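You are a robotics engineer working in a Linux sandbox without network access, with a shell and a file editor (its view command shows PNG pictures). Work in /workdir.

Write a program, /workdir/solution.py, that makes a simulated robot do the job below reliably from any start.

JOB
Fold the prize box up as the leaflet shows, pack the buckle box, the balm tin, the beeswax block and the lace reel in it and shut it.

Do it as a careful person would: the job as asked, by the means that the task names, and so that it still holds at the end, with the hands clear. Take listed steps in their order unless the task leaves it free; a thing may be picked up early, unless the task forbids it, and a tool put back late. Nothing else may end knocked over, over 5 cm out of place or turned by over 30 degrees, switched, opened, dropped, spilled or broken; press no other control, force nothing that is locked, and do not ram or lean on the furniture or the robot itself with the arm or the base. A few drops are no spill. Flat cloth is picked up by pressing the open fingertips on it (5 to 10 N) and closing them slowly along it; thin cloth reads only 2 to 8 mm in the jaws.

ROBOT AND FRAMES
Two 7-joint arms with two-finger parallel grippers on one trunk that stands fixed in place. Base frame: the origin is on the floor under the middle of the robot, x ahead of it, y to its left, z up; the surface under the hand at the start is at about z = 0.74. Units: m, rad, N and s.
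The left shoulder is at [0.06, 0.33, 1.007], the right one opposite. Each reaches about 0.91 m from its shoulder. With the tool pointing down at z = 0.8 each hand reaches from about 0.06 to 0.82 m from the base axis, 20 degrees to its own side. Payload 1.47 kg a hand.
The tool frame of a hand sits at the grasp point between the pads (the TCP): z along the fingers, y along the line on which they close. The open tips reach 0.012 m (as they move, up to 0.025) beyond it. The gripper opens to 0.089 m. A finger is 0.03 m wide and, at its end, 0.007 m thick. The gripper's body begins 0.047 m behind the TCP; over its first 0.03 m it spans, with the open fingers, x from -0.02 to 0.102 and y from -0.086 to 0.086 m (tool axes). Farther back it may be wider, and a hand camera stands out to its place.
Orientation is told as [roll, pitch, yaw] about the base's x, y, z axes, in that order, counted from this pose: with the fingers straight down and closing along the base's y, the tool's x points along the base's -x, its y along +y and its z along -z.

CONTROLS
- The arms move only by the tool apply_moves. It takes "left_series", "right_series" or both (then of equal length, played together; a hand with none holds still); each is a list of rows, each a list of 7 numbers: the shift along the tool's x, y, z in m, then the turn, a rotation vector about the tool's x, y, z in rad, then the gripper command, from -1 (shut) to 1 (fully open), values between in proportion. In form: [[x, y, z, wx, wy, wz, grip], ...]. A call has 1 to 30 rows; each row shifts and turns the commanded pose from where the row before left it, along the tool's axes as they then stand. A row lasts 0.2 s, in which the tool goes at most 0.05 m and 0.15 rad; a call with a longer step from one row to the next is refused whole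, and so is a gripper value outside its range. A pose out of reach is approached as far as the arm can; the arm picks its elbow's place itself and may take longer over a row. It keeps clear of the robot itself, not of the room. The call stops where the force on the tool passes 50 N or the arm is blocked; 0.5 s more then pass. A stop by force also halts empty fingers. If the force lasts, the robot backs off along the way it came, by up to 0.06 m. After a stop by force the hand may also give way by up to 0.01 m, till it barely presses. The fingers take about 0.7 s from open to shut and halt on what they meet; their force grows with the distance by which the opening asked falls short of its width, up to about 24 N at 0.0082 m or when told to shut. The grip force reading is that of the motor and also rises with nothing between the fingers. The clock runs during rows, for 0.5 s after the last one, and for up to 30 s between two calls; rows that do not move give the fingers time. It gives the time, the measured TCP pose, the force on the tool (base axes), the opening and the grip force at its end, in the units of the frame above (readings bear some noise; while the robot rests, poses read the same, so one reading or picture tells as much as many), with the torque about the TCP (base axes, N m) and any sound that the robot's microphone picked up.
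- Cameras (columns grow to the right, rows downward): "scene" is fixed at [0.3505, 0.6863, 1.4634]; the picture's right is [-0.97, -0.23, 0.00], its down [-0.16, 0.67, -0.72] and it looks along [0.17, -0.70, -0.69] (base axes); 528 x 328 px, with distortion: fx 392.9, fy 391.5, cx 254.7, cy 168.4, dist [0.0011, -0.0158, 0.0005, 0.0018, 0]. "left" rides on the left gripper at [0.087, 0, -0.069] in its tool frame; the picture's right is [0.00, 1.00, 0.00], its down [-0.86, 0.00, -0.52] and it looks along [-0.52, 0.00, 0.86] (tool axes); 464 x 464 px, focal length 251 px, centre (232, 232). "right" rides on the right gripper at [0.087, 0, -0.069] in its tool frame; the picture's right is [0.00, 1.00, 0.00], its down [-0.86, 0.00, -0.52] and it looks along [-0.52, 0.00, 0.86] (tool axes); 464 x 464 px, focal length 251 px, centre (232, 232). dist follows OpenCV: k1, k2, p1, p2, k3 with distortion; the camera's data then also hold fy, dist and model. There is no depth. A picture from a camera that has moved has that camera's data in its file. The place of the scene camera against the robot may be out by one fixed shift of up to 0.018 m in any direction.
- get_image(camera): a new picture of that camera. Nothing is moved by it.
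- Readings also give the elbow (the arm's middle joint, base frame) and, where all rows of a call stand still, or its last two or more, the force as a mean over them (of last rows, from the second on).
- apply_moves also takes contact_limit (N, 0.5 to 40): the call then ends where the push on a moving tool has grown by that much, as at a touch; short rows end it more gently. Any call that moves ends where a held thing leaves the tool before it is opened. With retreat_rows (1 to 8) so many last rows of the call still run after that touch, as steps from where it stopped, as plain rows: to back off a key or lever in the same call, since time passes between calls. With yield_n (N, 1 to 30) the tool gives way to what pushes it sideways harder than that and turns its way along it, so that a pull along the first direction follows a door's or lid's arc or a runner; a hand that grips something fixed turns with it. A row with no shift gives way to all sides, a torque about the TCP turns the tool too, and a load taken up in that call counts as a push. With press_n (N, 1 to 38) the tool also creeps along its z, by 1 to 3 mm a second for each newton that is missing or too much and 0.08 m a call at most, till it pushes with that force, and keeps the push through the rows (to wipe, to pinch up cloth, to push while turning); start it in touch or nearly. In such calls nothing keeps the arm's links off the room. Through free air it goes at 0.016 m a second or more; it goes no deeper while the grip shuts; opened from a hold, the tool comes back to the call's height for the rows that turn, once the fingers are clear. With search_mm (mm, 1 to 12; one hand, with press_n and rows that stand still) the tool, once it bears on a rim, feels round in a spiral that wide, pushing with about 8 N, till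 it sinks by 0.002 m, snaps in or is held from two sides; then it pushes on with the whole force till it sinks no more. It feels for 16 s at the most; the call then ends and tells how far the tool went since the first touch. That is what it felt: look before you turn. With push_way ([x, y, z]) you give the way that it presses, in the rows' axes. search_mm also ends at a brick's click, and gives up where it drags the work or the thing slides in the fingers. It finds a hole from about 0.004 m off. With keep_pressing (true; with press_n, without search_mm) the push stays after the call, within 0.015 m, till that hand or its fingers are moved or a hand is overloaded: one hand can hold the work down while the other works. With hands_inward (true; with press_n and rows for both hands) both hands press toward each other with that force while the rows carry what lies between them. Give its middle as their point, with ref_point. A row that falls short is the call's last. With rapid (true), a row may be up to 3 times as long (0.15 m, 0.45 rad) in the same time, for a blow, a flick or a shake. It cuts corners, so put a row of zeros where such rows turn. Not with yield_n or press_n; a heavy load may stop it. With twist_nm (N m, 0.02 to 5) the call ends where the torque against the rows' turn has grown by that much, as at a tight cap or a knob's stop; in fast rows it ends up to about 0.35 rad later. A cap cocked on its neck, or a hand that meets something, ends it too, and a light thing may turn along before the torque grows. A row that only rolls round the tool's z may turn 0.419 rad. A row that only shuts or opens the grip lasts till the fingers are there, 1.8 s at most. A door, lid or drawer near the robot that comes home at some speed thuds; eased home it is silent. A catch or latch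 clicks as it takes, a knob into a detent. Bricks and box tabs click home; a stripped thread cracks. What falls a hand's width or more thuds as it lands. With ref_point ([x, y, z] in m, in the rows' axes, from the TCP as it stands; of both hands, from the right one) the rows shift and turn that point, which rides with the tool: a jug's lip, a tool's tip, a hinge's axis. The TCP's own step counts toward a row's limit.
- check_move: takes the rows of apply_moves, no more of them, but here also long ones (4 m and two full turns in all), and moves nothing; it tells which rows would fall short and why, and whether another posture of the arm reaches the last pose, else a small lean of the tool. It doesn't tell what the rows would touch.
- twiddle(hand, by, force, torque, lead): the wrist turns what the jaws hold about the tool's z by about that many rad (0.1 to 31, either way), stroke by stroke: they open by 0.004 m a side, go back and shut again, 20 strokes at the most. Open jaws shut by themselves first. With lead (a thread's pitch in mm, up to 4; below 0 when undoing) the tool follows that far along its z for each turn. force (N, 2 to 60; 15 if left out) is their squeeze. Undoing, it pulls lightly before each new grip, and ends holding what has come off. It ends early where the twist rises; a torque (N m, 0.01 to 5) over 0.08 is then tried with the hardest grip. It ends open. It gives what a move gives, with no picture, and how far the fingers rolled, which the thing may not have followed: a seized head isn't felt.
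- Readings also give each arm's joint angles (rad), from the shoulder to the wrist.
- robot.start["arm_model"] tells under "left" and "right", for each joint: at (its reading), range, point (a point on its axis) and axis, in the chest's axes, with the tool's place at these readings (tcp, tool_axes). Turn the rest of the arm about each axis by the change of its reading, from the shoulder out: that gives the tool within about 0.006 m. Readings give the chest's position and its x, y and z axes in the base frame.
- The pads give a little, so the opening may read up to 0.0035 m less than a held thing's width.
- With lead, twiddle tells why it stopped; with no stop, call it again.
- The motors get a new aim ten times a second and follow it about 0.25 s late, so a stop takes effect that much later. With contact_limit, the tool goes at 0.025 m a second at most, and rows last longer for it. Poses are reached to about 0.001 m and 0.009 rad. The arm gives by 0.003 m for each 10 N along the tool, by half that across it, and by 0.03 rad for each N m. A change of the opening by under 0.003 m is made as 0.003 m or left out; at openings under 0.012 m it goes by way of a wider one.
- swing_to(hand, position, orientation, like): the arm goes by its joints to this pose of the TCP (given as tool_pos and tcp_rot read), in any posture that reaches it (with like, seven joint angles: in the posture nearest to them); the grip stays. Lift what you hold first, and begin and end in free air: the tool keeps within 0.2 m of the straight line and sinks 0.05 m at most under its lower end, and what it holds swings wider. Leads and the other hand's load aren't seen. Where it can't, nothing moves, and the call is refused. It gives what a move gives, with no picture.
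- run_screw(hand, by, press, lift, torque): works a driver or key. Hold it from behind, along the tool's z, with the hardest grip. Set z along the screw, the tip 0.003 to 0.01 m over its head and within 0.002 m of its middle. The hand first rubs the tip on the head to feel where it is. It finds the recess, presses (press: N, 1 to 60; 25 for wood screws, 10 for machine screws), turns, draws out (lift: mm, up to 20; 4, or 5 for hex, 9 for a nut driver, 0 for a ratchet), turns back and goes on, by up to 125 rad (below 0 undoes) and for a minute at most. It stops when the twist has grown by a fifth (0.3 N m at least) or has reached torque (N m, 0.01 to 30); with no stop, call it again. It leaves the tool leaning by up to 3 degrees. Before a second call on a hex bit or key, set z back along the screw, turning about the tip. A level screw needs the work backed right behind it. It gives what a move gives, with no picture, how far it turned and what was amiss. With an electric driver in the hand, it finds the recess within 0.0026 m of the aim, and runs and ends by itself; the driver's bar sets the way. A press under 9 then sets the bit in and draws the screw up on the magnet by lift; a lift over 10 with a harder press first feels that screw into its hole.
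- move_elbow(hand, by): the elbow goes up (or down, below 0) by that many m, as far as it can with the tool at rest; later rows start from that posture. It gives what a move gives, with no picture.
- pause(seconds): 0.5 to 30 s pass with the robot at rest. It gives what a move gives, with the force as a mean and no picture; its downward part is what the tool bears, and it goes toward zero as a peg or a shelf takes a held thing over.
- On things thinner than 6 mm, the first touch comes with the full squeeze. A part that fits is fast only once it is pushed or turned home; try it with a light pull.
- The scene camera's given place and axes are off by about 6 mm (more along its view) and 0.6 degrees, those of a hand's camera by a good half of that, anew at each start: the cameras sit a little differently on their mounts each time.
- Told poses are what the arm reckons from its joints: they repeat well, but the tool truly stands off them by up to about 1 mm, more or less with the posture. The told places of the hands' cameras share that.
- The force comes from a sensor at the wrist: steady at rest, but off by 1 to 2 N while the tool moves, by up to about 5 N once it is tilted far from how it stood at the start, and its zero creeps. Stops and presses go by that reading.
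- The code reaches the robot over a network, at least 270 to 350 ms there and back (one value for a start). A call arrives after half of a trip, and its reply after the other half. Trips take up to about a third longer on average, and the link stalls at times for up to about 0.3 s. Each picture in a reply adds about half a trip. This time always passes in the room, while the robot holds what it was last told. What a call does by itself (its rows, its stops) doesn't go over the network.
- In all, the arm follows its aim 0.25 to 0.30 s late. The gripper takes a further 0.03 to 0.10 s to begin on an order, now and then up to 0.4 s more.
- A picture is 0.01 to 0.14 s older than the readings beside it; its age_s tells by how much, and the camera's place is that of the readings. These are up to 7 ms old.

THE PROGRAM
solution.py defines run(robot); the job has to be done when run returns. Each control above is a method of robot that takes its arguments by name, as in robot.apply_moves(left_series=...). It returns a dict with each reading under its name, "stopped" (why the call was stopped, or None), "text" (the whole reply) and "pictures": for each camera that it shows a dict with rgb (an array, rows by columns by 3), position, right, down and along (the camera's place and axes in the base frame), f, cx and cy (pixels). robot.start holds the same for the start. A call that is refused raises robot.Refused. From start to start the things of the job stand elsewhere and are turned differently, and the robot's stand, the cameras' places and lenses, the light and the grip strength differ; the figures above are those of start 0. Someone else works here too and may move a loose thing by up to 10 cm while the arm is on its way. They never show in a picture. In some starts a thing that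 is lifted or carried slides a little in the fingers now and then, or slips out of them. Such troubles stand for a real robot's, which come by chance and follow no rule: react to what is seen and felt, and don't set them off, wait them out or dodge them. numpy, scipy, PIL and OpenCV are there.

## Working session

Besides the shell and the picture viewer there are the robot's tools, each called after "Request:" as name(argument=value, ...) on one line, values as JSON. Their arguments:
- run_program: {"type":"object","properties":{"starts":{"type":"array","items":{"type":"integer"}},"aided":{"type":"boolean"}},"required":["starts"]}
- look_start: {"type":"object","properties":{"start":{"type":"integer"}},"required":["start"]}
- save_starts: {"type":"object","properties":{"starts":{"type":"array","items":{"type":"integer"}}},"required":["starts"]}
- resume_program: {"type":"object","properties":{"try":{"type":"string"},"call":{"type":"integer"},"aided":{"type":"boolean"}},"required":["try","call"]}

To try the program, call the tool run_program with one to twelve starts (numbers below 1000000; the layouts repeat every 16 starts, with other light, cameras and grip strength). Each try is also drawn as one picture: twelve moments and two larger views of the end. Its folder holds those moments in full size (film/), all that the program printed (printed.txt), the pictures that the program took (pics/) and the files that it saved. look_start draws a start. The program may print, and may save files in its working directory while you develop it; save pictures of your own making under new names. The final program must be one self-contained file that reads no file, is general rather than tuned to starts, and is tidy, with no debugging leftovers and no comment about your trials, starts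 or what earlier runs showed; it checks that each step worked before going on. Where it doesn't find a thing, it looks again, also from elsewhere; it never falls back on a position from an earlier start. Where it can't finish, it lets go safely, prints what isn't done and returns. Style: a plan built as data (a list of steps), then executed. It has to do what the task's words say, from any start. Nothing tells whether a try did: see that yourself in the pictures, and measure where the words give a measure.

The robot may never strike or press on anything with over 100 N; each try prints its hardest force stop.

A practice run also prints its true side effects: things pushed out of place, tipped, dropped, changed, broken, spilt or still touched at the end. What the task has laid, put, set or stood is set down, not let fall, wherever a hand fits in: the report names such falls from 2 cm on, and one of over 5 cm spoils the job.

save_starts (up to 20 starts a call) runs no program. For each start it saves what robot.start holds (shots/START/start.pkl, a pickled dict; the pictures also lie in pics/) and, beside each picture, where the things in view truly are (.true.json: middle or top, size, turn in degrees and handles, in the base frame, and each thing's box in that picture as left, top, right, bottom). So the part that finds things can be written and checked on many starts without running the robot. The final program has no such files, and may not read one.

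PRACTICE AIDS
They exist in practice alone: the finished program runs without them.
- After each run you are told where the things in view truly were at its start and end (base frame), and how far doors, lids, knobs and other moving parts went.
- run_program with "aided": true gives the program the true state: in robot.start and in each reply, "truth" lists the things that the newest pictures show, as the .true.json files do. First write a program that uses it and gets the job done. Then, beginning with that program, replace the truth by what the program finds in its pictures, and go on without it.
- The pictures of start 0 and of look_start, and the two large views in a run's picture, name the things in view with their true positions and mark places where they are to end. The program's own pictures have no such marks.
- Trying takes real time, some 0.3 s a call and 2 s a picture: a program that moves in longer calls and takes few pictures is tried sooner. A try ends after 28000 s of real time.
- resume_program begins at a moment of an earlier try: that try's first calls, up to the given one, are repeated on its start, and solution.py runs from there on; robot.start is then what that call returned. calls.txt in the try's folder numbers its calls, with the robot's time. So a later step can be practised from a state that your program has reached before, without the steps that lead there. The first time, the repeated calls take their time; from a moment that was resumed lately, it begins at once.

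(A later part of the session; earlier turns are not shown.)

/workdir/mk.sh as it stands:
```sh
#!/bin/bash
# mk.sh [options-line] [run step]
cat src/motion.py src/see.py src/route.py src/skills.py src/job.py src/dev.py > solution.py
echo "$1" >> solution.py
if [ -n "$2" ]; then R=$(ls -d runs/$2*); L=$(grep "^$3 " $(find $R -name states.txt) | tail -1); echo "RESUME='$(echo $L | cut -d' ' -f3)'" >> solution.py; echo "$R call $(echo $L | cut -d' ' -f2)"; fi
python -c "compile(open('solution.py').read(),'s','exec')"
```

```bash
cd /workdir; cat src/skills.py
```

```text
ACROSS = {"left": 450, "right": 90}     # headings at which the jaws close along the box's x
ALONG = {"left": 540, "right": 0}       # and along its y, with the camera away from the other hand
FRONT, BACK = (0, -76.5), (0, 76.5)


def skin(hinge, out, *panels, off=0.0):
    """Follows (length, fold) pairs from a hinge on the table; gives the point on the outer face and its normal."""
    point, angle = vec(*hinge[:2], 1.5), 0.0
    for length, fold in panels:
        angle += fold
        point = point + length * (cos(angle) * way(out) + sin(angle) * UP)
    normal = sin(angle) * way(out) - cos(angle) * UP
    return point + (1.5 + off) * normal, normal


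def around(place, heading, lean, width, opening):
    """Fingers that far open round a thing of that width which lies at the place."""
    return Frame(*place[:2], 0).pose(UP * (place[2] - TABLE + 4 + SIDE * sin(lean)), heading, -lean * way(heading),
                                     grip_for(opening), by=(0, 0, tips_beyond(width)))


class Hands:
    """What the hands can do to the box and the things, wherever the eyes last saw them."""

    def __init__(self, arms, eyes):
        self.arms, self.eyes, self.move, self.bent = arms, eyes, arms.move, {}

    @property
    def frame(self):
        return self.eyes.box.frame

    def angle(self, panel):
        return self.eyes.box.angles[panel]

    def expect(self, angles):
        """Tells the eyes how these panels should now stand, and that they may spring."""
        self.eyes.box = self.eyes.box.folded(angles)
        self.eyes.loose = list(dict.fromkeys(self.eyes.loose + list(angles)))

    def travel(self, hand, goal, z=None):
        return self.arms.travel(hand, goal, z or max(self.eyes.box.top + 25, 130))

    def press(self, poses, forces, **meanwhile):
        """Sets shut fingers down on the card and has them push with these forces."""
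        arms = self.arms
        self.move({**meanwhile, **{hand: self.travel(hand, pose) + at(30, pose.moved(25 * UP)) + at(8, pose.moved(5 * UP))
                                   for hand, pose in poses.items()}})
        wanted = {hand: arms.force(hand)[2] + forces[hand] for hand in poses}
        deeper = {hand: 5 + forces[hand] / 5 for hand in poses}
        for _ in range(6):
            self.move({hand: at(4, arms.pose[hand].moved(-mm * UP)) for hand, mm in deeper.items()})
            lack = {hand: wanted[hand] - arms.force(hand)[2] for hand in poses}
            if all(lack[hand] < 0.15 * forces[hand] for hand in poses):
                break
            deeper = {hand: np.clip(lack[hand] / (2.5 if lack[hand] > 0 else 7), -3, 6) for hand in poses}

    def hold(self, hand, spot, lean, heading, force, **meanwhile):
        self.press({hand: self.frame.touch((*spot, 3), UP, heading, lean)}, {hand: force}, **meanwhile)

    def drag(self, places):
        """Slides the open blank along under a finger tip of each hand, as far apart as they can reach."""
        places = places[abs(places[:, 2] - places[0, 2]) < 72]
        middle, stands = Frame(*places[len(places) // 2]), {}
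        spots = {"left": [(-80, -66), (-30, -20), (-30, 30)], "right": [(76, 258), (60, 210), (50, 160)]}
        if max(self.eyes.box.angles.values()) > 20:
            del spots["left"][0]
        for hand in HANDS:
            for spot, lean in product(spots[hand], range(8, 26, 2)):
                heading = outward(hand, middle.point((*spot, 0))) - middle.yaw
                stands[hand] = (*spot, 3), UP, heading, -lean * way(heading)
                if stretch(hand, placed(places, [spot - WRIST * sin(lean) * way(heading)[:2]])).max() < 0:
                    break
        self.press({hand: self.frame.touch(*stand) for hand, stand in stands.items()}, {"left": 6, "right": 16})
        sunk = {hand: self.arms.pose[hand].tip - self.frame.touch(*stand).tip for hand, stand in stands.items()}
        self.move({hand: at(1e3, *[Frame(*place).touch(*stand).moved(sunk[hand]) for place in paced(places)])
                   for hand, stand in stands.items()})
        self.eyes.box = Box(Frame(*places[-1]), self.eyes.box.angles)
        self.move({hand: at(4, self.arms.pose[hand].at_height(12)) for hand in HANDS})

    def pinch(self, hand, heading, **meanwhile):
        """Takes the box by its front wall."""
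        pose = self.frame.pose((0, -73.2, 18), heading, grip=grip_for(36))
        self.move({hand: self.travel(hand, pose) + at(20, pose), **meanwhile})
        self.move({hand: at(5, pose.but(grip=grip_for(18)), *[pose.but(grip=-1)] * 3)})
        if not 1.5 < self.arms.width(hand) < 14:
            raise Trouble("the front wall is not between the fingers")

    def unpinch(self, hand):
        pose = self.arms.pose[hand].but(grip=grip_for(36))
        self.move({hand: at(5, pose, pose, pose) + at(25, pose.at_height(75))})

    def swing(self, places):
        """Slides the box along by its front wall."""
        self.pinch("left", ALONG["left"], right=self.travel("right", Pose((330, -480, TABLE + 200), 45)))
        self.move({"left": at(1e3, *[Frame(*place).pose((0, -73.2, 18.5), ALONG["left"]) for place in paced(places)])},
                  laden=True)
        self.eyes.box = Box(Frame(*places[-1]), self.eyes.box.angles)
        self.unpinch("left")

    def catch(self, hand, pad, edge, out, push, holder, lying=True):
        """Feels with the outer pad for the edge of a panel while the other hand holds the box.

        Gives how far out of its place the edge was felt, and how far beyond it the pad is now aimed."""
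        arms, u, other = self.arms, way(out), OTHER[hand]
        start = pad(edge + 8 * u)
        self.hold(other, *holder, **{hand: self.travel(hand, start) + at(30, start.moved(25 * UP))})
        rest, width = arms.force(hand), (start.grip + 1) * 44.35
        held, outwards = arms.pose[other].moved(arms.force(other) * (1, 1, 0) / 2.6), self.frame.axes @ u
        self.move({hand: at(8, start.moved(7 * UP)) + at(3, start), other: at(2, held)})
        edge, aim, felt = edge + UP * max(0, (arms.force(hand) - rest)[2] - 4) / 3.3, -2.0, 0.0
        for tries in range(6):
            self.move({hand: at(3, *[pad(edge + 8 * u)] * (tries == 0), pad(edge + aim * u)),
                       other: at(2, held.moved(0.25 * max(felt, 0) * outwards))})
            felt = (arms.force(hand) - rest) @ outwards
            if felt > push - 1.5 - tries:
                bite = (arms.measured(hand).tip - arms.pose[hand].tip) @ outwards + (arms.width(hand) - width) / 2
                self.felt(aim + bite, bite)
                return aim + bite, bite
            aim -= min(5, 0.6 * (push - felt))
        if lying:
            raise Trouble("no edge was felt")
        return 0.0, 3.0

    def felt(self, *a):
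        pass

    def fold(self, panel, hand, heading, hinge, length, push, holder, top, seconds):
        """Turns a lying panel up with the open fingers, then bends it over to `top` so that it stays standing."""
        frame, out, hinge = self.frame, PANELS[panel][2], vec(*hinge, 0)

        def pad(p, width=50, lean=4.5):
            return frame.pad(p, heading, out, width, lean)

        def under(angle, r, width=50):
            return pad(skin(hinge, out, (r, angle))[0], width, np.interp(angle, [30, 72, 110], [4.5, 18, 24]))

        def arc(end):
            return at(5, *[under(a, length - np.interp(a, [50, 72], [bite, 4])) for a in np.linspace(5, end, 9)])

        if self.angle(panel) < 40:
            edge = hinge + length * way(out) - UP
            shift, bite = self.catch(hand, pad, edge, out, push, holder, self.angle(panel) < 10)
            hinge, edge, r = hinge + shift * way(out), edge + shift * way(out), length - 12
            for _ in range(3):      # a first lift by friction leaves the edge high enough to get under it
                self.move({hand: arc(50) + at(8, under(36, length + 5), pad(edge + 6 * way(out) + 6 * UP))
                           + at(3, pad(edge + 3 * way(out)), pad(edge - bite * way(out)))})
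                self.move({hand: arc(72)})
                if np.linalg.norm(self.arms.force(hand)) > 2:
                    break
                bite += 1.5
            else:
                raise Trouble("the " + panel + " slips off the finger")
            self.move({hand: at(5, under(78, r))})
            self.move({hand: at(8, *[under(a, r, np.interp(a, [80, 120], [50, 26])) for a in (85, 95, 105, 115)])
                       + at(10, under(100, r + 6, 26), under(85, length + 3, 26), under(80, length + 15, 26))})
            self.move({hand: at(10, self.arms.pose[hand].but(grip=-1))})
        else:
            beside = pad(hinge + (length + 8) * way(out)).but(grip=-1)
            self.hold(OTHER[hand], *holder, **{hand: self.travel(hand, beside)})
        self.crease(hand, heading, hinge, out, length - 10, top, seconds)

    def crease(self, hand, heading, hinge, out, r, top, seconds):
        """Bends a panel over with the shut fingers till their reading shows that it is at `top`, and keeps it there."""
        frame, angles = self.frame, np.arange(60, 180, 0.25)

        def behind(angle, off=0):
            return frame.touch(*skin(hinge, out, (r, angle), off=off), heading,
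                               way(out) * np.interp(angle, [90, 160], [22, 8]))

        def reached():
            pose = self.arms.measured(hand)
            nose = frame.local(pose.tip + NOSE @ pose.axes.T) - hinge - 1.5 * UP
            return np.interp(-1.2, [min(nose @ (sin(a) * way(out) - cos(a) * UP)) for a in angles], angles)

        aim = top + 4
        self.move({hand: self.travel(hand, behind(38, 6), 62) + at(20, behind(38, 6))})
        self.move({hand: at(10, *map(behind, np.linspace(50, top - 12, 8))) + at(3, behind(aim))})
        for _ in range(5):
            self.arms.pause(2)
            short = top - reached()
            self.felt(aim, top - short)
            if short < 1.5:
                break
            aim += min(4, 0.7 * short)
            self.move({hand: at(2, behind(aim))})
        self.arms.pause(seconds)
        self.move({hand: at(12, *map(behind, np.linspace(top, 64, 8)[1:])) + at(20, behind(55, 6), behind(55, 6).at_height(75))})

    def further(self, panel, goal, first):
        """How far to bend a panel for it to rest at the goal: `first` at first, then more by what is lacking."""
        before = self.bent.get(panel)
        top = before + 1.2 * (goal - self.angle(panel)) if before and self.angle(panel) > 55 else before or first
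        self.bent[panel] = min(top, 172)
        return self.bent[panel]

    def raise_side(self, hand):
        s, panel = SIGN[hand], hand + " side"
        self.fold(panel, hand, ACROSS[hand], (91.5 * s, 0), 49, 17, ((-20 * s, 0), (-22 * s, 0, 0), ALONG[OTHER[hand]], 34),
                  self.further(panel, 91, 152), 6)
        self.expect({panel: 91, hand + " front ear": -20, hand + " back ear": -20})

    def turn_ears(self, hand):
        """Sweeps both ears of a side round, from outside, with the shut fingers upright."""
        s, frame = SIGN[hand], self.frame

        def behind(end, angle, off=0):
            along, normal = vec(-s * sin(angle), end * cos(angle), 0), vec(s * cos(angle), end * sin(angle), 0)
            p = 36 * along + np.clip(3 * normal, -1, 1) * (SIDE, 13, 0)
            p += normal * (abs(normal) @ (SIDE, 13, 0) + 1.5 + off - p @ normal)
            return frame.pose(p + (92 * s, 73.2 * end, 14), ALONG[hand])

        ears = {end: hand + name for end, name in ((1, " back ear"), (-1, " front ear")) if self.angle(hand + name) < EARS}
        self.hold(OTHER[hand], (-30 * s, 0), (-18 * s, 0, 0), ALONG[OTHER[hand]], 12,
                  **{hand: self.travel(hand, behind(max(ears), -35, 14))})
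        for end, ear in ears.items():
            self.move({hand: self.travel(hand, behind(end, -35, 14)) + at(25, behind(end, -35, 14))})
            self.move({hand: at(12, *[behind(end, a) for a in np.linspace(-35, 152, 14)])})
            self.arms.pause(3)
            self.move({hand: at(20, *[behind(end, a) for a in (130, 110, 90, 70, 60)]) + at(30, behind(end, 60).at_height(75))})
            self.eyes.box = self.eyes.box.folded({ear: 83})

    def square(self):
        """Nudges both sides upright, since their ears drag on the card."""
        def beside(hand, angle, off=0):
            return self.frame.touch(*skin((91.5 * SIGN[hand], 0), OUT[hand], (40, angle), off=off), ALONG[hand],
                                    14 * way(OUT[hand]))

        self.move({h: self.travel(h, beside(h, 60, 8)) + at(25, beside(h, 60, 8)) for h in HANDS})
        self.move({h: at(6, beside(h, 75), *[beside(h, 90)] * 3) for h in HANDS})
        self.move({h: at(10, beside(h, 70, 4)) + at(25, beside(h, 70, 4).at_height(80)) for h in HANDS})

    def lift_front(self, holder):
        """Takes the front by its edge, which overhangs the table, stands it up and starts the fold at its top."""
        frame = self.frame

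        def pad(p, width=56):
            return frame.pad(p, 180, 270, width, 13)

        shift, _ = self.catch("right", pad, vec(0, -178, -3), 270, 7, holder, self.angle("front wall") < 6)
        hinge = (0, -76 - shift)

        def outer(wall, top, inner, r):
            return skin(hinge, 270, (49, wall), (6.7, top), (r, inner))[0]

        self.move({"right": at(6, *[pad(outer(wall, bend, bend, 46) - 3 * vec(0, -cos(wall), 1 + sin(wall)))
                                    for wall, bend in ((3, 3), (8, 7), (14, 10), (25, 11), (40, 11), (55, 11))])})
        self.move({"right": at(8, pad(outer(68, 6, 5, 36)), pad(outer(82, 6, 5, 36), 50))})
        self.move({"right": at(6, *[pad(outer(*k, 36), 40) for k in ((90, 8, 7), (92, 20, 10), (92, 35, 9), (92, 50, 8))])})
        self.arms.pause(1)
        self.move({"right": at(12, *[pad(outer(*k), 40) for k in ((80, 35, 3, 38), (60, 25, 2, 42), (52, 22, 2, 60))])})
        self.move({"right": at(10, self.arms.pose["right"].but(grip=-1))})
        self.expect({"front wall": 52, "wall top": 25})
        return hinge

    def lock_front(self):
        """Rolls the front over the ears and down inside, and pushes it home till its tabs click into the base."""
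        arms, frame, back = self.arms, self.frame, self.frame.axes[:, 1]
        holder = (22, 48), 27 * way(135), 495, 34
        self.square()
        if self.angle("front wall") < 30:
            hinge = self.lift_front(holder)
        else:
            hinge = FRONT
            self.hold("left", *holder)

        def on(wall, top, inner, r=35, off=0):
            lean = np.interp(wall + top + inner, [100, 180, 220], [16, 4, -2])
            return frame.touch(*skin((33, hinge[1]), 270, (49, wall), (6.7, top), (r, inner), off=off), 270, lean * way(270))

        first, held = on(46, 15, 0, off=6), arms.pose["left"]
        self.move({"right": self.travel("right", first, 125) + at(20, first)})
        self.move({"right": at(5, *[on(*k) for k in ((65, 28, 3), (85, 36, 6), (90, 50, 8), (90, 80, 10), (90, 90, 35),
                                                     (90, 90, 55, 42), (90, 90, 66, 44))])})
        for i in range(16):
            push, (_, y, z) = arms.force("right") @ back, frame.local(arms.measured("right").tip)
            if push > 36 or y < hinge[1] + 23 or "click" in arms.reply["text"]:
                break
            self.move({"right": at(3, arms.pose["right"].moved(-3 * back + UP * (0.7 * np.clip(5 + 0.45 * i - z, -3, 3) - 0.3))),
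                       "left": at(3, held.moved(0.35 * max(0, push - 3) * back))})
        self.move({"right": at(2, arms.pose["right"].at_height(-3)), "left": at(1, arms.pose["left"])})
        self.move({"right": at(3, arms.measured("right").at_height(-1).moved(-4 * back)), "left": at(1, held)})
        seat = frame.touch((-68, frame.local(arms.measured("right").tip)[1] - 19.5, 53), UP, ALONG["left"], (-28, 0, 0))
        self.move({"left": self.travel("left", seat.moved(100 * back), 85) + at(30, seat.at_height(85), seat.moved(14 * UP))
                   + at(4, seat.moved(-3 * UP))})
        for _ in range(6):
            if arms.force("left")[2] < 28:
                self.move({"left": at(3, arms.pose["left"].moved(-3 * UP))})
        self.move({"left": at(8, seat.at_height(85)), "right": at(2, arms.measured("right").moved(8 * back + 3 * UP))})
        self.eyes.box, self.eyes.loose = self.eyes.box.folded(LOCKED), []

    def behind_lid(self, wall, lid, off=0, r=120):
        """Shut fingers against the outside of the lid: a wedge under its end while it is low, else on its face."""
        lean = (0, np.interp(wall + lid, [50, 100, 170], [38, 25, 12]), 0)
        if wall + lid < 52:
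            return self.frame.pose(skin(BACK, 90, (49.5, wall), (144.5, lid))[0] + (0, off, 0), 180, lean,
                                   by=(0, -13, -23))
        return self.frame.touch(*skin(BACK, 90, (49.5, wall), (r, lid), off=off), 180, lean)

    def raise_back(self):
        """Stands the tray on its back wall, which bends that upright, and sets it down again."""
        def tipped(angle):
            point, _ = skin(BACK, 270, (149.7, angle), off=-18.5)
            return self.frame.pose(point - min(2, angle / 5) * UP, 180, (0, angle, 0))

        self.pinch("right", 180, left=self.travel("left", self.eyes.aside("left")))
        self.move({"right": at(15, *map(tipped, (5, 10, 20, 30, 45, 60, 75, 90)))}, laden=True)
        self.arms.pause(2)
        self.move({"right": at(25, *map(tipped, (75, 60, 45, 30, 20, 10))) + at(8, tipped(4), tipped(0))}, laden=True)
        self.expect({"back wall": 34})
        self.unpinch("right")

    def lay_back(self):
        """Presses the lid down again, so that its wings and flap can be folded on the table."""
        def inside(wall, off=0):
            point, normal = skin(BACK, 90, (159.5, wall), off=-3 - off)
            return self.frame.touch(point, -normal, 180, (0, -10, 0))

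        self.pinch("left", ALONG["left"], right=self.travel("right", inside(60, 5), 235))
        self.move({"right": at(25, inside(60, 5)) + at(15, *map(inside, (50, 40, 30, 20, 10, 4))) + at(3, inside(0, -1))})
        self.arms.pause(8)
        self.move({"right": at(20, inside(0, 140))})
        self.expect({"back wall": 6})
        self.unpinch("left")

    def raise_wing(self, hand):
        s, panel = SIGN[hand], hand + " wing"
        self.fold(panel, hand, ACROSS[hand], (87 * s, 212), 39, 17, ((-20 * s, 205), (-22 * s, 0, 0), ALONG[OTHER[hand]], 34),
                  self.further(panel, 94, 155), 6)
        self.expect({panel: 93})

    def raise_flap(self):
        self.fold("flap", "right", 180, (0, 269), 40, 17, ((0, 190), (0, -24, 0), ALONG["left"], 34),
                  self.further("flap", 70, 125), 2)
        self.expect({"flap": 70})

    def finger_room(self, thing, places, heading, opening):
        """The room that is left round the fingers when they stand that far open at these places."""
        fingers = places[..., None, :] + [side * (opening / 2 + 5) * way(heading + 90) + along * way(heading)
                                          for side in (-1, 1) for along in (-10, 0, 10)]
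        return np.minimum(self.eyes.from_walls(fingers), self.eyes.from_others(fingers, thing)).min(-1) - 6

    def grasp(self, thing, seen):
        """The best way to take the thing: the hand's heading and lean, the width that it grips and its opening."""
        out, ways = outward("left", seen.place), []
        for angle, lean, spare in product(range(0, 360, 15 if thing.round else 90), range(0, 28, 2), (24, 16, 8)):
            heading, across = wrap(seen.yaw + 90 + angle, out), not thing.round and angle % 180 > 0
            width, wrist = thing.size[int(across)], seen.place - WRIST * sin(lean) * way(heading)
            opening = min(88, width + spare)
            if abs(heading - 360) < 115 and abs(heading - out) < 150 and stretch("left", wrist[None, :2]) < 0:
                cramped = max(0, 3 - self.finger_room(thing, seen.place, heading, opening))
                ways.append((lean + 12 * across + 5 * cramped - 0.5 * spare + 0.02 * abs(heading - 400),
                             heading, lean, width, opening))
        if not ways:
            raise Trouble("the " + thing.name + " is out of reach")
        return min(ways)[1:]

    def pick(self, thing):
        """Takes the thing between the left fingers; gives their lean and its width."""
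        arms, eyes = self.arms, self.eyes
        for height in (80, 150, 150):
            above = eyes.seek(thing)
            heading, lean, width, _ = self.grasp(thing, eyes.things[thing])
            self.move({"left": self.travel("left", around(eyes.things[thing].place, heading, lean, width, 88), height)})
            seen = eyes.pinpoint(thing, (above, eyes.view("left")))
            self.felt(*(seen.miss, seen.place[2] - TABLE, *self.grasp(thing, seen)) if seen else (99,))
            if seen:
                break
        else:
            raise Trouble("the " + thing.name + " is not where it was seen")
        heading, lean, width, opening = self.grasp(thing, seen)
        pose = around(seen.place, heading, lean, width, opening)
        self.move({"left": self.travel("left", pose, 80) + at(15, pose.moved(30 * UP))})
        if not self.move({"left": at(5, pose)}, contact_limit=6) and arms.pose["left"].tip[2] > pose.tip[2] + 10:
            raise Trouble("the fingers met something on their way down")
        pose = arms.pose["left"].but(grip=grip_for(width - 10))
        self.move({"left": at(5, pose.but(grip=grip_for(width + 5)), pose, pose, pose)})
        if eyes.in_tray(seen.place):
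            eyes.things[thing] = None
        if abs(arms.width("left") - width) > 5:
            raise Trouble("the " + thing.name + " is not between the fingers")
        return lean, width

    def free_spot(self, thing, heading, opening):
        """The thing's spot in the tray, shifted a little if it or the fingers lack room there."""
        shifts = np.array(list(product(range(-8, 9), range(-8, 9), [0])))
        spots = self.frame.point(shifts + (*thing.spot, 3))
        body = spots[:, None] + thing.body(self.frame.yaw)
        room = np.min([self.eyes.from_walls(body).min(1) - 7, self.eyes.from_others(body, thing).min(1),
                       self.finger_room(thing, spots, heading, opening)], 0)
        return spots[(np.minimum(room, 4) - 0.1 * np.linalg.norm(shifts, axis=1)).argmax()]

    def pack(self, thing):
        """Carries the thing to its spot, lowers it till it bears and lets it go."""
        lean, width = self.pick(thing)
        heading = self.frame.yaw + (540 if width < thing.size[0] else 450 if lean else 630)
        pose = around(self.free_spot(thing, heading, width + 7), heading, lean, width, width - 10)
        self.move({"left": self.travel("left", pose, 80) + at(15, pose.moved(30 * UP))}, laden=True)
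        for _ in range(2):
            if self.arms.measured("left").tip[2] > pose.tip[2] + 5:
                self.move({"left": at(4, pose.moved(-8 * UP))}, laden=True, contact_limit=3)
        pose = self.arms.pose["left"].but(grip=grip_for(width + 7))
        self.move({"left": at(3, pose, pose, pose) + at(20, pose.at_height(90))})

    def shut(self):
        """The right hand brings the lid over; the left steadies the box and tucks the flap in behind the front wall."""
        arms, frame = self.arms, self.frame

        def front(z, off=0, y=-78):
            return frame.touch((0, y - off, z), vec(0, -1, 0), 630, (0, -25, 0))

        def flap(lid, fold, r=31, off=0):
            return frame.touch(*skin(BACK, 90, (49.5, 90), (143, lid), (r, fold), off=off), 630, (0, -25, 0))

        def lid(wall, fold):
            return self.behind_lid(wall, fold, r=np.interp(fold, [10, 50], [120, 75]))

        first = self.behind_lid(min(30, self.angle("back wall") - 3), 2, 20)
        self.move({"right": self.travel("right", first, 215) + at(25, first),
                   "left": self.travel("left", front(40, 8), 90) + at(25, front(40, 8)) + at(4, front(40, 0.5))})
        self.move({"right": at(12, *[lid(*k) for k in ((32, 2), (45, 4), (60, 6), (75, 8), (88, 8), (91, 15), (92, 22),
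                                                       (92, 30), (92, 38), (92, 46), (91, 54), (90, 62))])})
        ready = flap(62, 55, 31, 6)
        self.move({"left": at(12, front(40, 32), front(40, 32).at_height(ready.tip[2] - TABLE + 3), ready)})
        for tucks in (((62, 65), (62, 78)), ((62, 90), (63, 100)), ((66, 104, 29), (70, 104, 25))):
            self.move({"left": at(4, *[flap(*k) for k in tucks]), "right": at(3, lid(90, tucks[-1][0]))})
        self.move({"right": at(2, lid(90, 78)), "left": at(3, front(67, 0, -64))})
        self.move({"left": at(6, front(67, 14), front(46, 14), front(46, 0.5))})
        self.move({"right": at(2, lid(90, 84), lid(90, 88), lid(90, 91.5))})
        arms.pause(6)
        self.move({"right": at(4, arms.pose["right"].moved(20 * UP)), "left": at(6, front(46, 15))})
        self.expect({"back wall": 88, "lid": 91})

    def let_go(self):
        """Opens the fingers a little where they hold something, and draws both hands back along their tools."""
        arms = self.arms
        if arms.width("left") > 25 and arms.pose["left"].grip < grip_for(arms.width("left") - 4):
            self.move({"left": at(5, arms.pose["left"].at_height(0))}, laden=True, contact_limit=3)
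        poses = {hand: arms.measured(hand) for hand in HANDS}
        for hand, pose in poses.items():
            if pose.grip < grip_for(arms.width(hand) - 1):
                poses[hand] = pose.but(grip=min(1.0, grip_for(arms.width(hand) + 16)))
        self.move({hand: at(3, pose, pose, pose) + at(10, pose.moved(-pose.axes[:, 2] * max(0, TABLE + 90 - pose.tip[2])))
                   for hand, pose in poses.items()})

    def withdraw(self):
        """Lets go and takes the hands to their own sides, one at a time, as far as each can."""
        with suppress(Trouble, self.arms.robot.Refused):
            self.let_go()
        for hand in ("left", "right", "left"):
            goal = self.eyes.aside(hand).but(grip=self.arms.pose[hand].grip)
            with suppress(Trouble, self.arms.robot.Refused):
                self.move({hand: self.travel(hand, goal)})
            with suppress(self.arms.robot.Refused):
                self.arms.unwind(hand, goal)
```

```bash
cd /workdir; cat src/see.py | head -c 29000
```

```text
def strip(x0, x1, y0, y1):
    return [(x0, y0), (x1, y0), (x1, y1), (x0, y1)]


def panels():
    """The flat blank: for each panel its parent, a point of its hinge, the way it points and its outline."""
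    found = {
        "base": (None, (0, 0), 0, strip(-91.5, 91.5, -76.5, 76.5)),
        "front wall": ("base", (0, -76.5), 270, strip(-91.5, 91.5, -76.5, -125.5)),
        "wall top": ("front wall", (0, -125.5), 270, strip(-90, 90, -125.5, -132.2)),
        "inner wall": ("wall top", (0, -132.2), 270, [(88.5, -132.2), (86, -179), (-86, -179), (-88.5, -132.2)]),
        "back wall": ("base", (0, 76.5), 90, strip(-91.5, 91.5, 76.5, 126)),
        "lid": ("back wall", (0, 126), 90, strip(-87, 87, 126, 269)),
        "flap": ("lid", (0, 269), 90, [(81, 269), (70, 309), (-70, 309), (-81, 269)])}
    for hand, s in SIGN.items():
        for name, parent, hinge, out, outline in (
                (" side", "base", (91.5, 0), OUT[hand], strip(91.5, 140.5, -73.2, 73.2)),
                (" front ear", hand + " side", (0, -73.2), 270,
                 [(93, -73.2), (139.5, -73.2), (138.5, -113), (128, -132), (94, -132)]),
                (" back ear", hand + " side", (0, 73.2), 90,
                 [(93, 73.2), (139.5, 73.2), (138.5, 111), (128, 128.5), (94, 128.5)]),
                (" wing", "lid", (87, 0), OUT[hand],
                 [(87, 129), (103, 140), (117, 156), (126, 175), (126, 245.5), (87, 262.5)]),
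                (" tab", "inner wall", (0, -179), 270, strip(33, 69, -179, -181.8))):
            found[hand + name] = (parent, (s * hinge[0], hinge[1]), out, [(s * x, y) for x, y in outline])
    return found


PANELS = panels()
# The rolled front shows best by the inner rim of its top; so its model leans in as far as that rim.
LOCKED = {"front wall": 100, "wall top": 80, "inner wall": 90, "left side": 90, "right side": 90,
          "left front ear": 125, "right front ear": 125}


def rim_marks(pitch=5.0):
    """Marks along the rims of all panels: the panel's number, the place and the step to the next mark."""
    marks = []
    for number, (_, _, _, outline) in enumerate(PANELS.values()):
        for a, b in zip(outline, outline[1:] + outline[:1]):
            a, b = vec(*a, 1.5), vec(*b, 1.5)
            n = max(1, round(np.linalg.norm(b - a) / pitch))
            marks += [(number, a + (b - a) * (i + 0.5) / n, (b - a) / n) for i in range(n)]
    return map(np.array, zip(*marks))


OWNER, MARKS, STEPS = rim_marks()
CUT = np.array([name.endswith(("side", "ear", "wing", "flap")) for name in PANELS])[OWNER]


def sample(image, pixels):
    pixels = pixels.astype(np.float32)
    found = cv2.remap(image, pixels.reshape(len(pixels), -1, 2), None, cv2.INTER_LINEAR)
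    return found.reshape(pixels.shape[:-1] + image.shape[2:])


def grown(mask, px):
    """The mask grown by so many pixels, or shrunk if that is below zero."""
    disc = cv2.getStructuringElement(cv2.MORPH_ELLIPSE, (2 * abs(px) + 1,) * 2)
    return (cv2.dilate if px > 0 else cv2.erode)(mask.astype(np.uint8), disc) > 0


class Camera:
    def __init__(self, position, axes, focal=250.0, centre=(232, 232)):
        self.position, self.axes, self.focal, self.centre = position, axes, focal, vec(*centre)

    def pixels(self, points):
        d = (points - self.position) @ self.axes
        return self.focal * d[..., :2] / np.maximum(d[..., 2:], 20.0) + self.centre

    def places(self, pixels, z):
        """Where the rays of these pixels meet the plane z above the table."""
        flat = (pixels - self.centre) / self.focal
        rays = np.concatenate([flat, np.ones_like(flat[..., :1])], -1) @ self.axes.T
        return self.position + rays * (TABLE + z - self.position[2]) / np.minimum(rays[..., 2:], -0.05)

    def reseated(self, mount):
        return Camera(self.position + self.axes @ mount[:3], self.axes @ turn(mount[3:]), self.focal, self.centre)


class View:
    """A hand's picture. Its shade is high on wood and lower on card, whatever the wood's grain."""

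    def __init__(self, hand, picture, mount):
        self.hand, axes = hand, np.array([picture["right"], picture["down"], picture["along"]], float).T
        self.told = Camera(1000 * vec(*picture["position"]), axes, picture["f"], (picture["cx"], picture["cy"]))
        self.camera = self.told.reseated(mount)
        self.rgb = cv2.GaussianBlur(picture["rgb"].astype(np.float32), (0, 0), 0.7)
        red, green, blue = self.rgb.transpose(2, 0, 1)
        wood = np.maximum(red + 0.5 * green - 0.85 * blue, 0)
        wood /= np.percentile(wood[:280], 88) + 1
        self.shade = np.log(wood + 0.15)
        self.groove = cv2.dilate(cv2.morphologyEx(self.shade, cv2.MORPH_BLACKHAT, np.ones((5, 5))), np.ones((3, 3)))
        bright = self.rgb.max(2)
        clear = ~grown(grown(bright < 0.33 * np.percentile(bright, 90), -3), 8)
        clear[:4] = clear[385:] = clear[:, :4] = clear[:, -4:] = False
        self.clear = clear.astype(np.float32)
        brown = (red - blue > 0.16 * red) & (green > blue) & (red > 0.97 * green)
        self.brown, self.tan = brown.astype(np.float32), (brown & (wood > 0.42)).astype(np.float32)

    def steps(self, pixels, normals, reach):
        """How the shade rises along each normal, at offsets of up to `reach` pixels."""
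        offsets = np.arange(-reach - 1.5, reach + 1.6, 0.5)
        pixels = pixels[:, None] + offsets[:, None] * normals[:, None]
        line, brown = sample(self.shade, pixels), sample(self.brown, pixels)
        return offsets[3:-3], (line[:, 6:] - line[:, :-6]) * (brown[:, :-6] > 0.5)


class Box:
    """The box as it is believed to stand: its frame and the angles of its hinges."""

    def __init__(self, frame, angles=()):
        self.frame, self.angles = frame, {**dict.fromkeys(PANELS, 0.0), **dict(angles)}
        placed = {None: (frame.axes, frame.origin)}
        for name, (parent, hinge, out, _) in PANELS.items():
            (axes, origin), hinge = placed[parent], vec(*hinge, 1.5)
            bent = axes @ turn(way(out - 90) * self.angles[name]) if self.angles[name] else axes
            placed[name] = (bent, origin + (axes - bent) @ hinge)
        self.axes, self.origins = map(np.array, zip(*[placed[name] for name in PANELS]))

    def folded(self, angles):
        return Box(self.frame, {**self.angles, **angles})

    @property
    def top(self):
        return max(self.marks()[:, 2].max() - TABLE, 52.0)

    def marks(self, which=slice(None), offset=0.0):
        owner = OWNER[which]
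        return np.einsum("nij,nj->ni", self.axes[owner], MARKS[which] + offset) + self.origins[owner]

    def rims(self, camera):
        """The marks' pixels, the rims' normals there and the pixels from mark to mark."""
        pixels = camera.pixels(self.marks())
        along = camera.pixels(self.marks(offset=STEPS)) - pixels
        length = np.linalg.norm(along, axis=1) + 1e-6
        return pixels, along[:, ::-1] * (1, -1) / length[:, None], length

    def silhouette(self, camera):
        """The marks on the box's outline in a picture: numbers, offsets to the face, pixels, normals, lengths."""
        cover = np.zeros((464, 464), np.uint8)
        for (_, _, _, outline), axes, origin in zip(PANELS.values(), self.axes, self.origins):
            corners = camera.pixels(np.array([(x, y, z) for x, y in outline for z in (0, 3)]) @ axes.T + origin)
            cv2.fillConvexPoly(cover, cv2.convexHull((16 * corners).astype(np.int32)), 1, shift=4)
        pixels, normals, length = self.rims(camera)
        thick = ((camera.pixels(self.marks(offset=1.5 * UP)) - pixels) * normals).sum(1)
        number = np.tile(np.arange(len(pixels)), 2)
        normals, thick = np.vstack([normals, -normals]), np.hstack([thick, -thick])
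        pixels = pixels[number] + abs(thick)[:, None] * normals
        keep = sample(cover, pixels[:, None] + vec(2, 3.5, 5)[:, None] * normals[:, None]).max(1) == 0
        keep &= (abs(pixels - 232).max(1) < 226) & (length[number] > 0.8)
        return number[keep], np.sign(thick[keep])[:, None] * 1.5 * UP, pixels[keep], normals[keep], length[number[keep]]

    def visible(self, view, camera=None):
        """The part of the silhouette that stands against the wood with nothing dark near it."""
        parts = self.silhouette(camera or view.camera)
        pixels, normals = parts[2:4]
        keep = sample(view.clear, pixels) * sample(view.tan, pixels + 6 * normals) > 0.9 if len(pixels) else []
        return [part[keep] for part in parts]

    def support(self, views, slack=1.5):
        """The pixels of outline that the pictures bear out, and those that they should."""
        found = expected = 0.0
        for view in views:
            _, _, pixels, normals, length = self.visible(view)
            if len(pixels):
                found += length @ np.clip((view.steps(pixels, normals, slack)[1].max(1) - 0.04) / 0.06, 0, 1)
                expected += length.sum()
        return found, expected

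    def flutes(self, view):
        """By how many pixels the standing panels' dark cut edges are seen, rather than missed."""
        marks, (pixels, _, length) = self.marks(), self.rims(view.camera)
        rays = marks - view.camera.position
        edge_on = abs((rays * self.axes[OWNER, :, 2]).sum(1)) < 0.7 * np.linalg.norm(rays, axis=1)
        counts = length * edge_on * CUT * (marks[:, 2] > TABLE + 24) * sample(view.clear, pixels)
        return counts @ np.clip((sample(view.groove, pixels) - 0.09) / 0.05, -1, 1)


def fit(box, views, hinges=(), mounts=None, reaches=(10, 7, 4, 3, 2, 2)):
    """Lays the box's outline on the edges in the pictures. Given `mounts`, it corrects these camera seats too."""
    seats, n = list(mounts or ()), 3 + len(hinges)
    start = np.hstack([box.frame.origin[:2], box.frame.yaw, [box.angles[h] for h in hinges], *map((mounts or {}).get, seats)])
    spread = np.hstack([40, 40, 15, [12] * len(hinges), ([3.5] * 3 + [0.35] * 3) * len(seats)])
    usual = start * (np.arange(len(start)) < n)

    def state(p):
        tried = dict(zip(seats, p[n:].reshape(-1, 6)))
        cameras = [view.told.reseated(tried[view.hand]) if view.hand in tried else view.camera for view in views]
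        return Box(Frame(*p[:3]), {**box.angles, **dict(zip(hinges, p[3:]))}), cameras

    p = start.copy()
    for reach in reaches:
        (now, cameras), matches = state(p), []
        for i, (view, camera) in enumerate(zip(views, cameras)):
            number, face, pixels, normals, _ = now.visible(view, camera)
            if len(number):
                offsets, rise = view.steps(pixels, normals, reach)
                best = (np.sqrt(np.maximum(rise, 0)) * np.exp(-0.2 * (offsets / reach) ** 2)).argmax(1)
                trust = np.clip((rise[np.arange(len(best)), best] - 0.04) / 0.08, 0, 1)
                matches.append((i, number, face, pixels + offsets[best, None] * normals, normals, trust))
        if not matches:
            break

        def misses(q):
            there, seen = state(q)
            return np.hstack([((seen[i].pixels(there.marks(number, face)) - edge) * normals).sum(1)
                              for i, number, face, edge, normals, _ in matches])

        miss, step = misses(p), np.zeros(len(p))
        slopes = np.array([(misses(p + d) - miss) / 0.05 for d in 0.05 * np.eye(len(p))]).T
        for scale in (0.6 * reach, 0.3 * reach, 0.25 * reach):
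            weights = np.hstack([m[-1] for m in matches]) / (1 + ((miss + slopes @ step) / scale) ** 2) / 4
            step = -np.linalg.solve((slopes.T * weights) @ slopes + np.diag(spread ** -2),
                                    (slopes.T * weights) @ miss + (p - usual) / spread ** 2)
        p += step
    box, cameras = state(p)
    if mounts:
        mounts.update(zip(seats, p[n:].reshape(-1, 6)))
        for view, camera in zip(views, cameras):
            view.camera = camera
    return box


CELL = 4.0
GRID = np.stack(np.meshgrid(np.arange(100, 1000, CELL), np.arange(-760, 640, CELL), [TABLE], indexing="ij"), -1)[:, :, 0]


def from_above(view, z):
    """The pixels of the grid's cells, and how well the picture shows each."""
    pixels = view.camera.pixels(GRID + z * UP)
    rays = GRID + z * UP - view.camera.position
    steep = (rays[..., 2] / np.linalg.norm(rays, axis=-1)) ** 4
    return pixels, (steep * (rays @ view.camera.axes[:, 2] > 30) * (sample(view.clear, pixels) > 0.99)).astype(np.float32)


def search(box, views):
    """Finds the box anywhere on the table by matching its outline, at every turn, to the edges in the pictures."""
    z = 0.4 * np.percentile(box.marks()[:, 2] - TABLE, 80)
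    field, weight = np.zeros((3, *GRID.shape[:2]), np.float32), 1e-3
    for view in views:
        pixels, shown = from_above(view, z)
        brown = sample(view.brown, pixels)
        rise = np.array(np.gradient(cv2.GaussianBlur(sample(view.shade, pixels), (0, 0), 0.8)))
        field[:2] += shown * grown(brown > 0.5, -2) * rise / np.maximum(np.hypot(*rise), 0.05)
        field[2] += shown * (1 - brown)
        weight = weight + shown
    field = [cv2.GaussianBlur(part / weight, (0, 0), 1.2) for part in field]
    above, model = Camera(vec(0, 60, TABLE + 330), np.diag([1.0, -1.0, -1.0])), Box(Frame(0, 0, 0), box.angles)
    _, _, pixels, normals, length = model.silhouette(above)
    rim, normals = above.places(pixels, z)[:, :2] - (0, 60), normals * (1, -1) * length[:, None]
    inside = 0.9 * (model.marks()[:, :2] - (0, 60))
    found = []
    for yaw in range(-300, 60, 4):
        axes, score = turn(UP * yaw)[:2, :2], 0
        for part, places, worth in zip(field, (rim, rim, inside), (*axes @ normals.T, -1.0)):
            kernel = np.zeros((161, 161), np.float32)
            np.add.at(kernel, tuple(np.rint(places @ axes.T / CELL).astype(int).clip(-80, 80).T + 80), worth)
            score = score + cv2.filter2D(part, -1, kernel, borderType=cv2.BORDER_CONSTANT)
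        found.append((score.max(), *GRID[np.unravel_index(score.argmax(), score.shape)][:2] - axes @ (0, 60), yaw))
    peaks = [now for i, now in enumerate(found) if now >= max(found[i - 1], found[(i + 1) % len(found)])]
    fits = [fit(Box(Frame(*pose), box.angles), views) for _, *pose in sorted(peaks)[-4:]]
    return max(fits, key=lambda fitted: merit(fitted, views, 3))


def merit(box, views, slack=1.5):
    found, expected = box.support(views, slack)
    return found - 0.5 * expected + 0.5 * sum(map(box.flutes, views))


def locate(box, views, states, loose):
    """Fits the box's place, picks the likeliest of the states and refines it along with the loose hinges."""
    box = fit(box, views, reaches=(10, 7, 4))
    for choices in states:
        box = max([box] + [box.folded(angles) for angles in choices], key=lambda tried: merit(tried, views, 2))
    return fit(box, views, loose, reaches=(5, 4, 3, 2, 2))


def borne_out(box, views):
    found, expected = box.support(views, 2)
    return found > max(0.55 * expected, 180)


class Ground:
    """The table as the survey shows it: where its near edge runs and how much room there is at each place."""

    def __init__(self, views):
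        free = seen = 0
        for view in views:
            pixels, shown = from_above(view, 0)
            red, green, blue = sample(view.rgb, pixels).transpose(2, 0, 1)
            wood = (sample(view.tan, pixels) > 0.5) & (red - blue > 0.21 * red) | (green > 238)
            free, seen = free + shown * wood, seen + shown
        free, middle = free > 0.5 * seen, abs(GRID[0, :, 1] + 100) < 400
        share = free[:, middle].sum(1) / np.maximum((seen > 0)[:, middle].sum(1), 50)
        self.edge = GRID[np.argmax(share > 0.6), 0, 0]
        blocked = grown(grown(~free & (GRID[..., 0] > self.edge + 25), -2), 2)
        blocked = binary_fill_holes(grown(grown(blocked, 8), -8))
        _, labels, stats, _ = cv2.connectedComponentsWithStats(blocked.astype(np.uint8))
        blocked &= stats[labels, cv2.CC_STAT_AREA] > 100        # smaller spots are knots in the wood
        self.map = CELL * (distance_transform_edt(~blocked) - distance_transform_edt(blocked))

    def room(self, places):
        cells = np.clip(np.rint((places - GRID[0, 0, :2]) / CELL).astype(int), 0, np.array(self.map.shape) - 1)
        return self.map[cells[..., 0], cells[..., 1]]


Sighting = namedtuple("Sighting", "miss place yaw")


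class Thing:
    """A thing to pack: its length and width, its spot in the box, and a score that is about 1 on its colour."""

    HEIGHT = 20.0
    RAYS = np.array([way(a)[:2] for a in range(0, 360, 15)])

    def __init__(self, name, size, spot, colour):
        self.name, self.size, self.spot, self.colour = name, vec(*size), vec(*spot), colour
        self.round = size[0] == size[1]
        self.extents = np.array([self.extent(yaw) for yaw in range(180)])

    def extent(self, yaw, rays=RAYS):
        """How far it reaches from its middle along each ray."""
        if self.round:
            return np.full(len(rays), self.size[0] / 2)
        return abs(rays @ turn(UP * yaw)[:2, :2]) @ self.size / 2

    def distance(self, offsets, yaw):
        """How far these offsets from the middle of its foot lie beside it, or else over its middle."""
        return np.maximum((offsets[..., :2] @ self.RAYS.T - self.extent(yaw)).max(-1), offsets[..., 2] - self.HEIGHT / 2)

    def body(self, yaw):
        """Points all over it, from its middle."""
        points = self.RAYS if self.round else np.array(list(product(np.linspace(-1, 1, 5), repeat=2)))
        return (points * self.size / 2) @ turn(UP * yaw)[:, :2].T

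    def match(self, pixels, camera, level):
        """The place and yaw at which its outline best meets that of these pixels."""
        z = level(camera.places(pixels.mean(0), 25))
        rim = camera.places(pixels, z + self.HEIGHT)[:, :2]
        seen, foot = (rim @ self.RAYS.T).max(0), self.RAYS @ camera.position[:2]
        shrink = 1 - self.HEIGHT / (camera.position[2] - TABLE - z)
        middles = np.tile(rim.mean(0), (len(self.extents), 1))
        for _ in range(4):
            top = middles @ self.RAYS.T + self.extents
            miss = seen - np.maximum(top, foot + shrink * (top - foot))
            middles += 2 * miss @ self.RAYS / len(self.RAYS)
        miss = np.sqrt(np.mean(miss ** 2, 1))
        return Sighting(miss.min(), vec(*middles[miss.argmin()], TABLE + z), float(miss.argmin()))

    def find(self, view, level):
        """The patch of its colour that best has its shape, or None. `level` tells how high things lie at a place."""
        score, found = self.colour(*view.rgb.transpose(2, 0, 1) + 4), []
        for least in (0.45, 0.65, 0.85):
            mask = grown(grown(score > least, 1), -1).astype(np.uint8)
            for patch in cv2.findContours(mask, cv2.RETR_LIST, cv2.CHAIN_APPROX_SIMPLE)[0]:
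                hull = cv2.convexHull(patch)
                if cv2.contourArea(hull) < 150 or cv2.contourArea(patch, oriented=True) > 0:
                    continue
                seen = self.match(hull[:, 0].astype(float), view.camera, level)
                if seen.miss < 4:
                    inside = cv2.fillConvexPoly(np.zeros_like(mask), hull, 1) > 0
                    contrast = np.percentile(score[inside], 70) - np.median(score[grown(inside, 6) & ~grown(inside, 2)])
                    if contrast > 0.3 + 0.05 * seen.miss:
                        found.append(seen._replace(miss=seen.miss + 4 * max(0, 0.6 - contrast)))
        return best_of(found)


def best_of(sightings):
    return min(filter(None, sightings), key=lambda seen: seen.miss, default=None)


THINGS = [Thing("buckle box", (66, 46), (-35, -26), lambda r, g, b: np.minimum(b - r, 2 * (b - g)) / b / 0.48),
          Thing("balm tin", (52, 52), (-42, 32), lambda r, g, b: np.minimum(r - 2 * g + b, r - b) / r / 0.4),
          Thing("beeswax block", (60, 36), (38, 30), lambda r, g, b: (np.minimum(r, g) - b) / g / 0.53),
          Thing("lace reel", (48, 48), (44, -25), lambda r, g, b: (g - np.maximum(r, 0.97 * b)) / g / 0.17)]


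def overhead(place, heading, height=330, lean=13):
    """The pose that has the hand's camera that high over the place."""
    return Frame(*place[:2], 0).pose(UP * height, heading, -lean * way(heading), by=(87, 0, -69 - TIP))


class Eyes:
    """Takes the pictures and keeps what they have shown of the table, the box and the things."""

    def __init__(self, arms):
        self.arms, self.mounts = arms, {hand: np.zeros(6) for hand in HANDS}
        self.box, self.ground, self.things, self.loose = Box(Frame(0, 0, 0)), None, {}, []
        self.shifts = cycle((0, 90, -70))

    def view(self, hand):
        return View(hand, self.arms.robot.get_image(camera=hand)["pictures"][hand], self.mounts[hand])

    def go(self, **goals):
        z = self.box.top + 25
        self.arms.move({hand: self.arms.travel(hand, goal, z) + at(40, goal) for hand, goal in goals.items()})
        for hand, goal in goals.items():
            self.arms.unwind(hand, goal)
            self.arms.tare(hand)

    def aside(self, hand):
        """A pose beside the box, out of the other hand's way."""
        x, y, _ = self.box.frame.origin
        return Pose((np.clip(x, 330, 480), np.clip(y - 310 * SIGN[hand], -520, 420), TABLE + 200),
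                    np.clip(self.arms.pose[hand].heading, *{"left": (330, 450), "right": (-90, 90)}[hand]))

    def over_box(self, hand, heading, spot=(0, 60), lean=13):
        frame = self.box.frame
        place = np.clip(frame.point((*spot, 0))[:2], (300, -400), (620, 100))
        self.go(**{hand: overhead(place, heading + np.clip(frame.yaw, -190, -70), lean=lean),
                   OTHER[hand]: self.aside(OTHER[hand])})
        return self.view(hand)

    def survey(self):
        """Looks the whole table over, each time from other places."""
        views, shift = [], next(self.shifts)
        for x, lean in ((330, 0), (580, -12)):
            self.go(**{hand: Pose((x, y + shift, TABLE + 320), 180, (lean, 0, 0)) for hand, y in zip(HANDS, (210, -260))})
            views += [self.view(hand) for hand in HANDS]
        self.ground = self.ground or Ground(views)
        self.box = search(self.box, views)
        for thing in THINGS:
            self.things[thing] = self.spot(thing, views)
        found, expected = self.box.support(views, 4)
        if found < max(0.45 * expected, 180):
            raise Trouble("the box is not to be seen")

    def calibrate(self):
        """Finds how the cameras sit on the hands, from views of the flat box from opposite sides."""
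        views = [self.over_box(*how) for how in (("left", 360), ("right", 0), ("right", 180))]
        mounts = dict(self.mounts)
        box = fit(self.box, views, mounts=mounts, reaches=(12, 10, 7, 4, 3, 2, 2))
        if not borne_out(box, views):
            raise Trouble("the pictures of the box disagree")
        self.box, self.mounts = box, mounts

    def look(self, states=()):
        """Measures the box, and what lies in it, from above; looks farther afield where it isn't found."""
        for attempt in range(4):
            views, before = [self.over_box("right", 180)], self.box
            if states:
                views.append(self.over_box("right", 180, (-110, 110), 0))
            box = locate(before, views, states, self.loose)
            if not borne_out(box, views):
                box = max(box, locate(search(box, views), views, states, self.loose), key=lambda b: merit(b, views))
            self.looked(box, views)
            if borne_out(box, views):
                self.box = box
                if np.linalg.norm(box.frame.origin - before.frame.origin) < 40:
                    self.things.update({thing: self.spot(thing, views[:1]) or self.things[thing] for thing in THINGS})
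                    return
            elif attempt < 3:
                self.survey()
        raise Trouble("the box is not to be made out")

    def lid_angle(self):
        """How far the nearly shut lid has come over, by a slanting look from behind."""
        self.go(right=self.box.frame.pose((0, 220, 240), 360, (-10, 32, 0), by=(87, 0, -69 - TIP)))
        box = self.box.folded({"front wall": 90, "wall top": 90, "back wall": 88, "lid": 90})
        box = locate(box, [self.view("right")], [[{"lid": lid} for lid in range(60, 90, 2)]], ())
        self.looked(box, [])
        return 88 + box.angles["lid"]

    def looked(self, box, views):
        pass

    def in_tray(self, place):
        return np.all(abs(self.box.frame.local(place)[:2]) < (90, 75))

    def level(self, place, lift=0):
        """How high a thing lies there: on the box's floor, on the board or on the table."""
        return max(0, lift + (3 if self.in_tray(place) else 12 if self.ground.room(place[:2]) < 0 else 0))

    def spot(self, thing, views, lifts=(0, 20)):
        """The best sighting of the thing, lying on the ground or else on something."""
        sightings = (best_of(thing.find(view, partial(self.level, lift=lift)) for view in views) for lift in lifts)
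        return next(filter(None, sightings), None)

    def seek(self, thing):
        """Looks straight down on the thing with the left hand's camera, and gives that picture."""
        for _ in range(4):
            if not self.things[thing]:
                self.survey()
            before = self.things[thing]
            if before:
                self.go(left=overhead(before.place, outward("left", before.place), 260), right=self.aside("right"))
                view = self.view("left")
                self.things[thing] = seen = self.spot(thing, [view])
                if seen and np.linalg.norm(seen.place - before.place) < 40:
                    return view
        raise Trouble("the " + thing.name + " is not to be seen")

    def pinpoint(self, thing, views):
        """The sighting from above, at the height at which a slanting picture agrees with it; or None."""
        agreed = []
        for lift in (0, -12, 8, 16, 24, 32, 40):
            above, aslant = (self.spot(thing, [view], [lift]) for view in views)
            if above and aslant:
                agreed.append(above._replace(miss=np.linalg.norm(above.place - aslant.place) + 3 * bool(lift)))
        return best_of(seen for seen in agreed if seen.miss < 8)

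    def from_walls(self, places):
        """How far these places are from the tray's walls and its open lid."""
        local = self.box.frame.local(places)[..., :2]
        return np.maximum(((89, 69) - abs(local - (0, 2))).min(-1), (abs(local - (0, 82)) - (94, 161)).max(-1))

    def from_others(self, places, thing):
        """How far these places are from the other things."""
        gaps = [other.distance(places - seen.place, seen.yaw) for other, seen in self.things.items()
                if seen and other is not thing]
        return np.min([np.full(places.shape[:-1], 99.0), *gaps], 0)

    def packed(self, thing):
        """Whether the thing lies in its own quarter of the tray, and not on another one."""
        seen, frame = self.things[thing], self.box.frame
        if not seen:
            return False
        body = seen.place + thing.body(seen.yaw)
        return (np.all(abs(frame.local(body)[:, :2] - thing.spot) < thing.size / 2 + 13)
                and self.from_others(body, thing).min() > -5)
```

```bash
cd /workdir; cat src/see.py | tail -c +29001; bash mk.sh ""; cat last.sh; nproc
```

```text
R=$(ls -d runs/* | tail -${1:-1} | head -1); echo $R; cat $R/printed.txt
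2
```

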